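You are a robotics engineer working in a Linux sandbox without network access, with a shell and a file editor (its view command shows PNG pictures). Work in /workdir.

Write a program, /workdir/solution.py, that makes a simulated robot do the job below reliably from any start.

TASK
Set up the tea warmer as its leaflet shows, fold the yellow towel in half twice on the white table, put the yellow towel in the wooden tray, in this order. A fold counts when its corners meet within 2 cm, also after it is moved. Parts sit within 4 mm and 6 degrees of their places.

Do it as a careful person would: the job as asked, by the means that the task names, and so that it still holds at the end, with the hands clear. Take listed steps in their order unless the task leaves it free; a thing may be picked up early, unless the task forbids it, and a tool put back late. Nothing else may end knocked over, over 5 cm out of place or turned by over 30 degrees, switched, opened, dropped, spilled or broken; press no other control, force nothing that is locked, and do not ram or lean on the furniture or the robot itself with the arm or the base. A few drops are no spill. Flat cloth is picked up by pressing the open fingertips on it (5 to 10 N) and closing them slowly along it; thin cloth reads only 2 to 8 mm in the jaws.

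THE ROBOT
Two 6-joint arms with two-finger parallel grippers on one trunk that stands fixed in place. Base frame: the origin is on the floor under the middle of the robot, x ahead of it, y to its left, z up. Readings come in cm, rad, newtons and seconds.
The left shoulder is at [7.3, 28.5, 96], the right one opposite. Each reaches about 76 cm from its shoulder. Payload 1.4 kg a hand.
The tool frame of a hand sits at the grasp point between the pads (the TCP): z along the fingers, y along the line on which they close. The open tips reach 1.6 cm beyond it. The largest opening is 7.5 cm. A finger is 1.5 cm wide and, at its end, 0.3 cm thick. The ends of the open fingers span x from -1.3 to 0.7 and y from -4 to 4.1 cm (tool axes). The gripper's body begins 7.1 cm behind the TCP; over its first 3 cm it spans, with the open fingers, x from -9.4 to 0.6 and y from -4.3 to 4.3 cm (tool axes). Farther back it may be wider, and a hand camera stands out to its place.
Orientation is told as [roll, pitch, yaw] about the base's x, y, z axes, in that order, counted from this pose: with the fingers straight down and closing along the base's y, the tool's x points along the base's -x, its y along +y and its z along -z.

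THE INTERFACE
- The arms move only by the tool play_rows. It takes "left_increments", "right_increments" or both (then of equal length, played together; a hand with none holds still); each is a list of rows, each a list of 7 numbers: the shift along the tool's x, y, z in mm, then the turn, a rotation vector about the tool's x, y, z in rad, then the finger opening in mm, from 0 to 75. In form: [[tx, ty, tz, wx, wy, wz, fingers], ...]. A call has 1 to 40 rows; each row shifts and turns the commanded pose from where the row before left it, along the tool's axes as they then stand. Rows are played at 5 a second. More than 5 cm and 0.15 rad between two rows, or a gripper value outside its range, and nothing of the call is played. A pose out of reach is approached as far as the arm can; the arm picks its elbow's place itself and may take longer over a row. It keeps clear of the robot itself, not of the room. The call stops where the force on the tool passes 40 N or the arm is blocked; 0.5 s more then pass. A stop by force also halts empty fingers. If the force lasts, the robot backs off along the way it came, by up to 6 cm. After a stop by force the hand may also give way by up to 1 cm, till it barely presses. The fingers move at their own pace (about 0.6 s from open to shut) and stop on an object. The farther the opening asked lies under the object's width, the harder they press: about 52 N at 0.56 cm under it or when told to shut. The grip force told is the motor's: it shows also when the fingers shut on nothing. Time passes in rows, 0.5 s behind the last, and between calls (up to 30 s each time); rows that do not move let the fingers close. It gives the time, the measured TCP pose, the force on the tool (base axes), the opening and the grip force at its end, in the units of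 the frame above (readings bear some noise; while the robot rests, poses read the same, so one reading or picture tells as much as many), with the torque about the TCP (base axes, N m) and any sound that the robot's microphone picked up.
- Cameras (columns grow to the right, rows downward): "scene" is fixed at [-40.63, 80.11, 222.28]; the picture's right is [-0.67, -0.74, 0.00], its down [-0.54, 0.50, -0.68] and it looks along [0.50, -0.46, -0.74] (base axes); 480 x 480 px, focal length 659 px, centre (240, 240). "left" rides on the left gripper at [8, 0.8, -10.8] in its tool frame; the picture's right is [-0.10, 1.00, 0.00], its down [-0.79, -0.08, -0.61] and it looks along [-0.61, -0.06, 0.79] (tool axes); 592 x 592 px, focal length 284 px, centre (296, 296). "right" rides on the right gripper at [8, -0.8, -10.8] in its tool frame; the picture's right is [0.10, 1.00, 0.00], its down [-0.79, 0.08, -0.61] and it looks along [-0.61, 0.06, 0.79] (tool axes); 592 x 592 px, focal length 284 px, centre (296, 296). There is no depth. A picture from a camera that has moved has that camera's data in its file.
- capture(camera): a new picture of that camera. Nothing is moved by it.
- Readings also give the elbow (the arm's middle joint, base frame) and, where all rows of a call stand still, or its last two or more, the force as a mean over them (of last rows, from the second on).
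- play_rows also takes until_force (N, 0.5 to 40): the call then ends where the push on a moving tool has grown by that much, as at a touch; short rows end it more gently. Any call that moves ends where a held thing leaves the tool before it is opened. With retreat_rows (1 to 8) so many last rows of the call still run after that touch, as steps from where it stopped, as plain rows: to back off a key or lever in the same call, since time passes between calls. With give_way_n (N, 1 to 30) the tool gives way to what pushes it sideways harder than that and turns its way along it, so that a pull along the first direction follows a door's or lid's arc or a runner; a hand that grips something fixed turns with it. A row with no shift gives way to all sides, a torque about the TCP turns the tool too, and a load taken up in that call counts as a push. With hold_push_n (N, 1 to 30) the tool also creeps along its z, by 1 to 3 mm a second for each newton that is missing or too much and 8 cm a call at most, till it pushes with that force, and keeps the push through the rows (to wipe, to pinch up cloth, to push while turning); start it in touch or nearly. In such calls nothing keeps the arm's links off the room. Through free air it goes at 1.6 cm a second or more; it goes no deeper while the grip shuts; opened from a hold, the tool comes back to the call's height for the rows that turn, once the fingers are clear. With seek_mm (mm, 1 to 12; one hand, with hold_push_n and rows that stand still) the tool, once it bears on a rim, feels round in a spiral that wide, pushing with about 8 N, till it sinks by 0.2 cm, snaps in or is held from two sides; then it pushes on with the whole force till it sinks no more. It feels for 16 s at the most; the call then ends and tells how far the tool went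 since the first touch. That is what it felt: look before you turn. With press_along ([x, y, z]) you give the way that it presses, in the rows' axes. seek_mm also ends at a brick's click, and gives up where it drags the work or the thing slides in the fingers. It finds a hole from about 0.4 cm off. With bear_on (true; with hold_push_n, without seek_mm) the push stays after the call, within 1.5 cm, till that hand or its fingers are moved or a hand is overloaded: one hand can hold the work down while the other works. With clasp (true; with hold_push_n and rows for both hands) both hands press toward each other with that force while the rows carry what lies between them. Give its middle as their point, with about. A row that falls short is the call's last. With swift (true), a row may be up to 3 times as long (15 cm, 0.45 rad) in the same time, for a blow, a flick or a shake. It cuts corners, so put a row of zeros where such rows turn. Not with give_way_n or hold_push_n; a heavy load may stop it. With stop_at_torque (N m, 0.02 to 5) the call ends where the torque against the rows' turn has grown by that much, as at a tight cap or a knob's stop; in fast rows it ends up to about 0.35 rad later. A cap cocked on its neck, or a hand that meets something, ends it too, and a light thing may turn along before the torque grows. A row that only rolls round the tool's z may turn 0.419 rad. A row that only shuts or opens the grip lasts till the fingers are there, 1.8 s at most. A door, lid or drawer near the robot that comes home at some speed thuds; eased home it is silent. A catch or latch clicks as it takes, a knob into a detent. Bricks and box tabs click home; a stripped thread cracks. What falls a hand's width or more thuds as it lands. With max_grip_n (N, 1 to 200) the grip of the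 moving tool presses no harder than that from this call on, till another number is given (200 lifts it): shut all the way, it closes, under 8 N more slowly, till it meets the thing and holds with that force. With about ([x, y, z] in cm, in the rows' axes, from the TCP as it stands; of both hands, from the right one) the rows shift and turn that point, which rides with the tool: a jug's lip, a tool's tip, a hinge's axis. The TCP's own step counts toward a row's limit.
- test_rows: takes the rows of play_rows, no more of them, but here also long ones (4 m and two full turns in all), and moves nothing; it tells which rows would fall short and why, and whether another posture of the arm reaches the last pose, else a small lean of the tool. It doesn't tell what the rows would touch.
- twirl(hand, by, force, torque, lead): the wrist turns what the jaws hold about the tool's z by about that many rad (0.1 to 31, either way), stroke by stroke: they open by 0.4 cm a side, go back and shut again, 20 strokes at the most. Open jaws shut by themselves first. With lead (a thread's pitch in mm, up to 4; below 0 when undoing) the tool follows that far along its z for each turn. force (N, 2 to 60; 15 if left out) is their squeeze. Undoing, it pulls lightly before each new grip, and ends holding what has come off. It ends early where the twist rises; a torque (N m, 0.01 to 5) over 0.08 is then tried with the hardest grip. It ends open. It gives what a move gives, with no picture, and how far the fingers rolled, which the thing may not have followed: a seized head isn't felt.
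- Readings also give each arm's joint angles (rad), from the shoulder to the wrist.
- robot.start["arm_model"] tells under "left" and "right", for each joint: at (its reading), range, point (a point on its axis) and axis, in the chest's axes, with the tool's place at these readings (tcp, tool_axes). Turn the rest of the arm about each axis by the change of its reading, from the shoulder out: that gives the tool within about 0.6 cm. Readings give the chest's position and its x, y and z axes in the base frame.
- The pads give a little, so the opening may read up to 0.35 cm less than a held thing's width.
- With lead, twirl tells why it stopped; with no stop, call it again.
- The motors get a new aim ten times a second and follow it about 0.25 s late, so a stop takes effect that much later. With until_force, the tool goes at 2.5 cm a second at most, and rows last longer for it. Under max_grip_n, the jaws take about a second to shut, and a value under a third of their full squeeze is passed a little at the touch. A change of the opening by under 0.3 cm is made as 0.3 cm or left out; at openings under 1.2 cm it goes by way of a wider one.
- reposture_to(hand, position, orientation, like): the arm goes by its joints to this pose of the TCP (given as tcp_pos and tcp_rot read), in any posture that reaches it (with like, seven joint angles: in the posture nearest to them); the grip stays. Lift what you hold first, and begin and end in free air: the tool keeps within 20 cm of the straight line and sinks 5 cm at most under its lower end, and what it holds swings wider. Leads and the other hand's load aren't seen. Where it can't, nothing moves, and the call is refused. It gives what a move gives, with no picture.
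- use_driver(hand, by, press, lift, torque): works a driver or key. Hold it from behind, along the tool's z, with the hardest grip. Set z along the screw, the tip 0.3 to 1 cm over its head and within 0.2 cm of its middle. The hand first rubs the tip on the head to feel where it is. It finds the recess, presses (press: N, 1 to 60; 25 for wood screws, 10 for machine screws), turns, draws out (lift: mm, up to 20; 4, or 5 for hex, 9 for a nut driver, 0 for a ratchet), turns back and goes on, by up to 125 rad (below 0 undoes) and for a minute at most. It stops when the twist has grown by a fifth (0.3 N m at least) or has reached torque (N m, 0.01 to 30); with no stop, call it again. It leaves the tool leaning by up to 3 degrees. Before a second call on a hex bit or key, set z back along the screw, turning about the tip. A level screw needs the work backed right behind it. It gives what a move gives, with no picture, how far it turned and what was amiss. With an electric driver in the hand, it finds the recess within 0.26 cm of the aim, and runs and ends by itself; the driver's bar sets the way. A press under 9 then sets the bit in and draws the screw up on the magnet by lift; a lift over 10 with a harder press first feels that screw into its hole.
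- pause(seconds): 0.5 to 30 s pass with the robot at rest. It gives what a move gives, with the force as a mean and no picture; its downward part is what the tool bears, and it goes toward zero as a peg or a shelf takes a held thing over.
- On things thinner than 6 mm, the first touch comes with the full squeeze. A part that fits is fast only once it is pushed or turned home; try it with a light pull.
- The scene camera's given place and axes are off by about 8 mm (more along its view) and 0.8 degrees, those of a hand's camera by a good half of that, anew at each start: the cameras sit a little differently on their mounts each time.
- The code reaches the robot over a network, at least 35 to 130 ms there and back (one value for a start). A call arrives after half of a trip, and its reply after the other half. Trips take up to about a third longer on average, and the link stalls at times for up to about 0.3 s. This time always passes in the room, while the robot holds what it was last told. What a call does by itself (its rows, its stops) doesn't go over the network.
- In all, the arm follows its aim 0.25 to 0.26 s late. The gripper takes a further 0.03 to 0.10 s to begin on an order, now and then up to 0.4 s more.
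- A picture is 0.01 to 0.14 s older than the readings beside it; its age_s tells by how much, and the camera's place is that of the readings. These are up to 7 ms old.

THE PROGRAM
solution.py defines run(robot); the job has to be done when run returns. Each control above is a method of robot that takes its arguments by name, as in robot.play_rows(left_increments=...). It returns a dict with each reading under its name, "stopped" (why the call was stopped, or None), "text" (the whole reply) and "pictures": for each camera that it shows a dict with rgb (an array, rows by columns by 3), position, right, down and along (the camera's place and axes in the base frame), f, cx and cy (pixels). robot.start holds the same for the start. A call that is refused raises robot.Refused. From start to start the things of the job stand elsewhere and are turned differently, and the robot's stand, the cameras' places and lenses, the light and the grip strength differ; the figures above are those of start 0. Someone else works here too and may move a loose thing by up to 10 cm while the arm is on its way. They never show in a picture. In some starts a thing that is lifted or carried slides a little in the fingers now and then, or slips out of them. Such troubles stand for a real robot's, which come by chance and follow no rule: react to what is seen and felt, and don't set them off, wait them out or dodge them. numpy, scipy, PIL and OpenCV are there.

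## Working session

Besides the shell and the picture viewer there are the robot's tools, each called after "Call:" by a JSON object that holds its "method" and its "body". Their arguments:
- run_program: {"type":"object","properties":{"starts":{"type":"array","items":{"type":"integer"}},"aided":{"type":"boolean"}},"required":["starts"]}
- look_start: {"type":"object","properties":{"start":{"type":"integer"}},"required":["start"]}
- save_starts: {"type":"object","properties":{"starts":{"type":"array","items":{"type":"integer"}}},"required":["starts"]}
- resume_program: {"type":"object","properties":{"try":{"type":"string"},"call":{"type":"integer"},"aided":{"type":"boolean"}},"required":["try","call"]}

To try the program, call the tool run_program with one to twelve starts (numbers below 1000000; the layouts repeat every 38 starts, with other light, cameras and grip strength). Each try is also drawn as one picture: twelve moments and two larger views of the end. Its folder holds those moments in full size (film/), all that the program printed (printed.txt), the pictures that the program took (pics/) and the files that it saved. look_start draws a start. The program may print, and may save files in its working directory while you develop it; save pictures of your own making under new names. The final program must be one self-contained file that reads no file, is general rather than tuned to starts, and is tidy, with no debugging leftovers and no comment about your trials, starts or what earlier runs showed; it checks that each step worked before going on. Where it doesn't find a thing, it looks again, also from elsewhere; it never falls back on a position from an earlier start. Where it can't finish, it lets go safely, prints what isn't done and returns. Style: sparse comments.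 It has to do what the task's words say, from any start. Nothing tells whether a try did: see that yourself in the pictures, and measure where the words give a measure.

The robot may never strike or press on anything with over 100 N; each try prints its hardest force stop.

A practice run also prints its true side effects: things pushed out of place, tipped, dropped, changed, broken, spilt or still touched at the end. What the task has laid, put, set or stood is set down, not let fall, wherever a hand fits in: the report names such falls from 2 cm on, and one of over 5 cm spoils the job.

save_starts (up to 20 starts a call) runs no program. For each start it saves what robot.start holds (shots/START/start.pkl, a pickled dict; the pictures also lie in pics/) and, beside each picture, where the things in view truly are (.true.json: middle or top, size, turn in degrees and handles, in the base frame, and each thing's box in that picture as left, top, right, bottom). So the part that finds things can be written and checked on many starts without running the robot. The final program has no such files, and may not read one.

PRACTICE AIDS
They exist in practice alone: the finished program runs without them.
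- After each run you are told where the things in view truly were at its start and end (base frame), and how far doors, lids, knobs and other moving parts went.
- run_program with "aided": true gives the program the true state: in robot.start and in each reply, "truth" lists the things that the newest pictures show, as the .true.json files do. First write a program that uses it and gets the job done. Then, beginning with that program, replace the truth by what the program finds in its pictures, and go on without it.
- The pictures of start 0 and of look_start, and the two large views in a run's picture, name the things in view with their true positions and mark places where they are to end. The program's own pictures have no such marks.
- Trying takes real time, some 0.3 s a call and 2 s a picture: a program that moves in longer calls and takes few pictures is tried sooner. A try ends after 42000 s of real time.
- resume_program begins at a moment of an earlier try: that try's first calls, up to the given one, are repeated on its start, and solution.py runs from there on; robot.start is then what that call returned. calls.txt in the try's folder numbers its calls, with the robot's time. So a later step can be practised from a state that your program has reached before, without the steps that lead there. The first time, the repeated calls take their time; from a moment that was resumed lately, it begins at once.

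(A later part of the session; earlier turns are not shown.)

View /workdir/view/towels114.png

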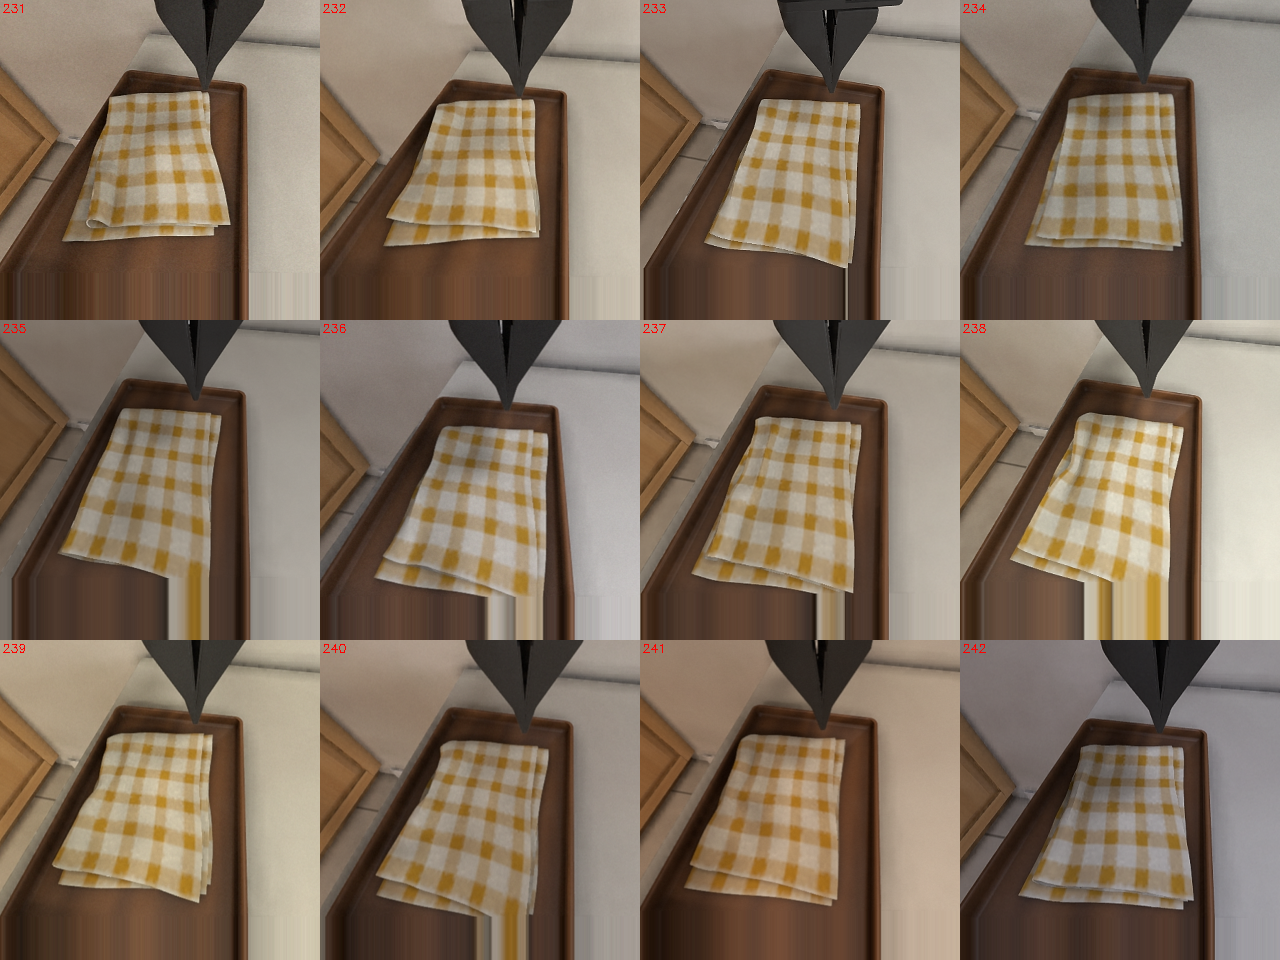

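View /workdir/view/pots114.png

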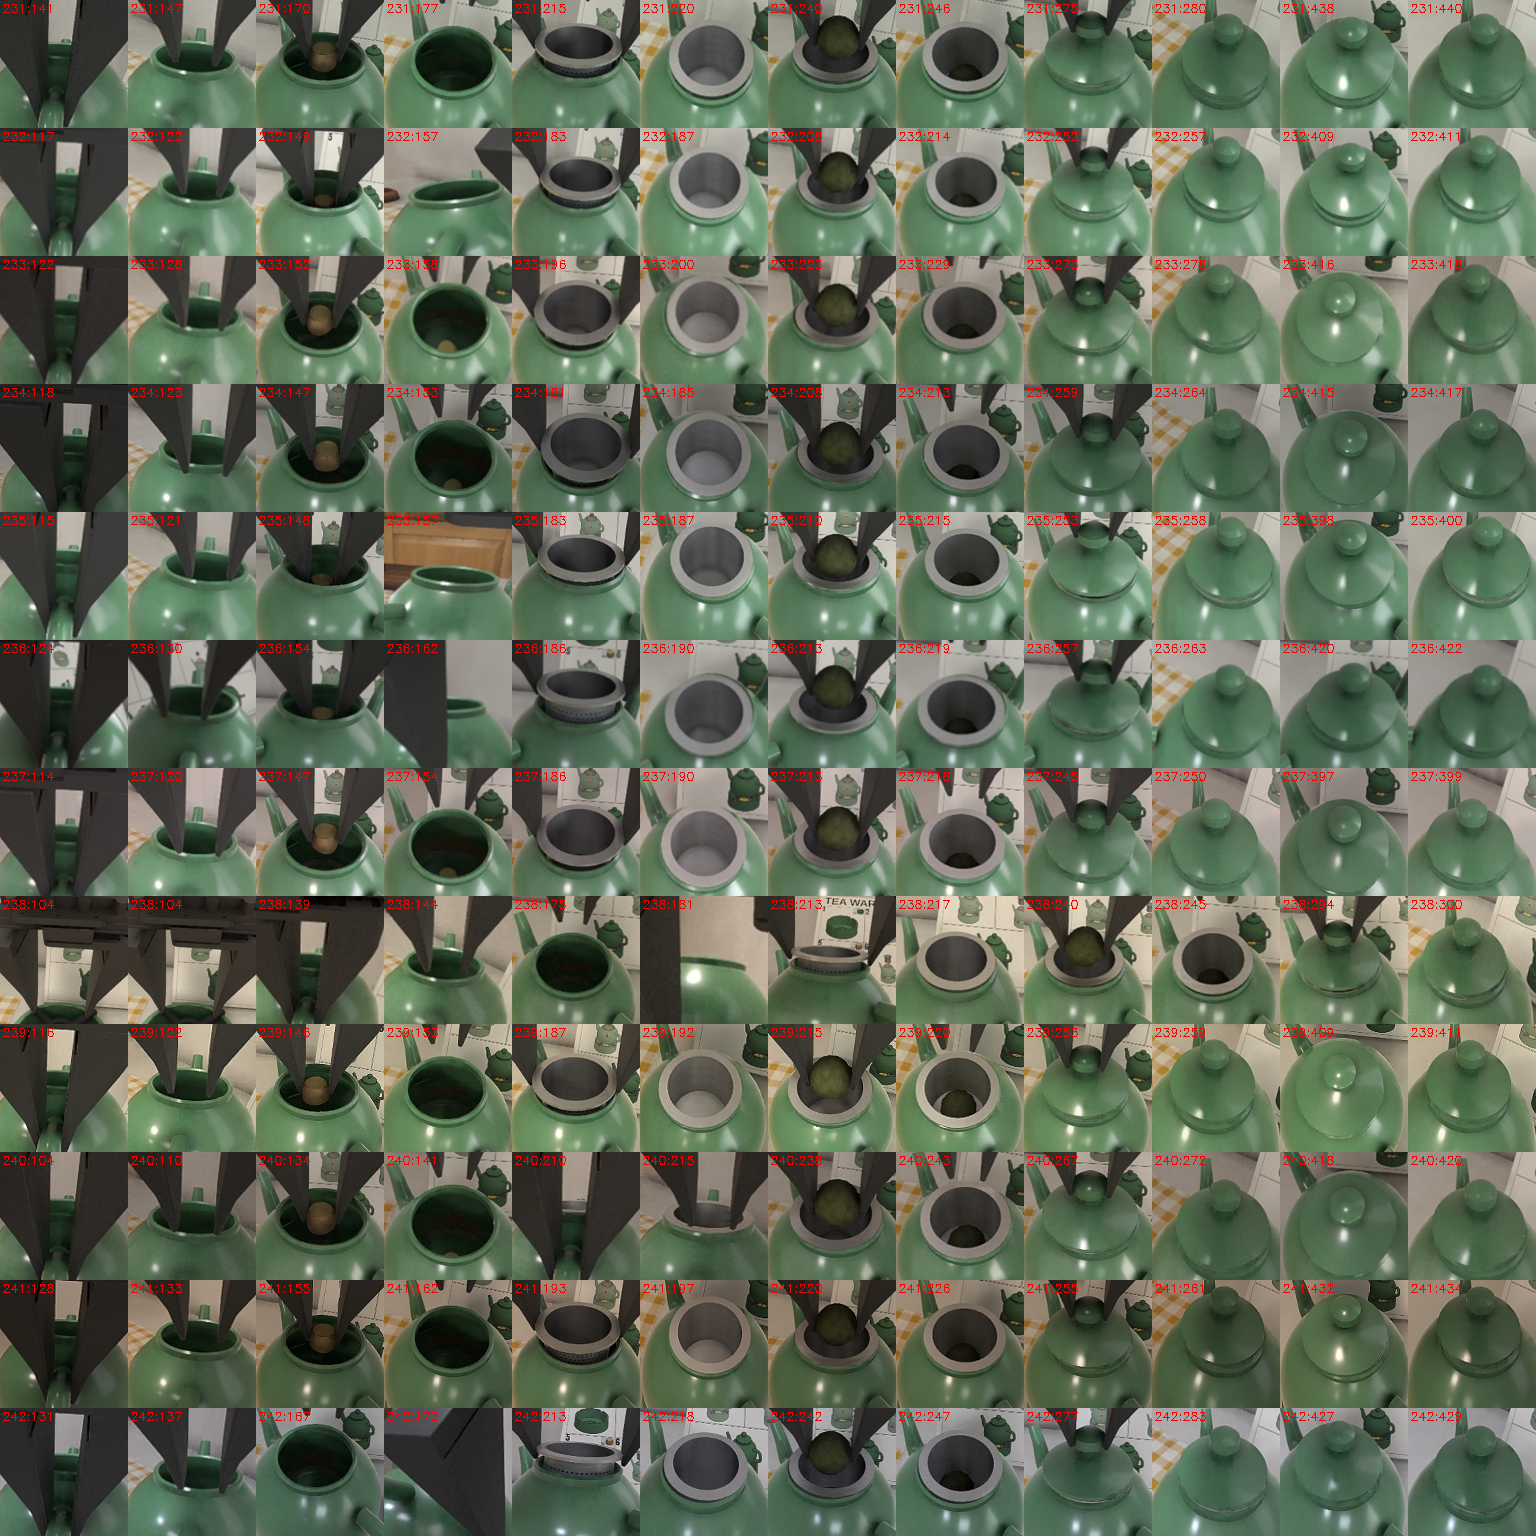

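```bash
cd /workdir && python - <<'E'
import glob,numpy as np,cv2
rows=[]
for s,hi in ((238,175),(242,167)):
    fs=[f for f in sorted(glob.glob(f'runs/114_start{s}/pics/*right.png')) if hi-6<=int(f.split('/')[-1][:3])<=hi][-6:]
    rows.append(np.hstack([cv2.resize(cv2.imread(f)[::-1,::-1][170:520,120:470],(230,230)) for f in fs]))
cv2.imwrite('view/ginger114.png',np.vstack(rows))
E
cmp solution.py runs/114_start242/solution.py && cmp solution.py runs/113_start219/solution.py && echo unchanged
```

```text
unchangedTraceback (most recent call last):
  File "<stdin>", line 6, in <module>
    return _nx.concatenate(arrs, 0, dtype=dtype, casting=casting)
           ~~~~~~~~~~~~~~~^^^^^^^^^^^^^^^^^^^^^^^^^^^^^^^^^^^^^^^
ValueError: all the input array dimensions except for the concatenation axis must match exactly, but along dimension 1, the array at index 0 has size 460 and the array at index 1 has size 690
```

View /workdir/view/ginger114.png

```text
The path /workdir/view/ginger114.png does not exist. Please provide a valid path.
```

```bash
cd /workdir && python - <<'E'
import glob,numpy as np,cv2
rows=[]
for s,hi in ((238,175),(242,167)):
    fs=[f for f in sorted(glob.glob(f'runs/114_start{s}/pics/*right.png')) if int(f.split('/')[-1][:3])<=hi][-5:]
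    rows.append(np.hstack([cv2.resize(cv2.imread(f)[::-1,::-1][170:520,120:470],(260,260)) for f in fs]))
cv2.imwrite('view/ginger114.png',np.vstack(rows))
E
```

```text
(no output)
```

View /workdir/view/ginger114.png

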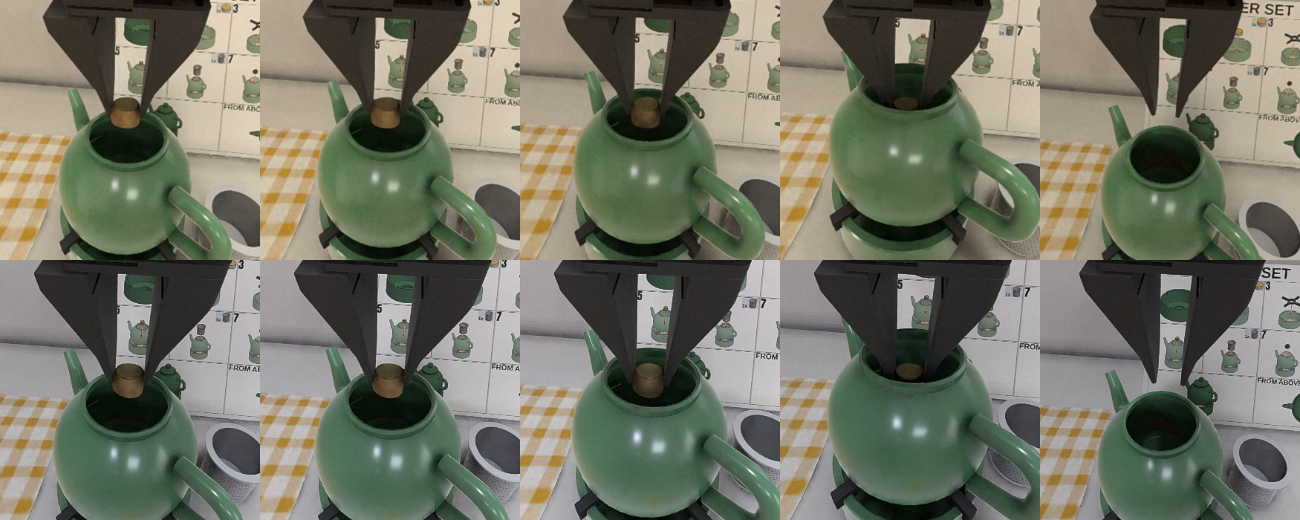

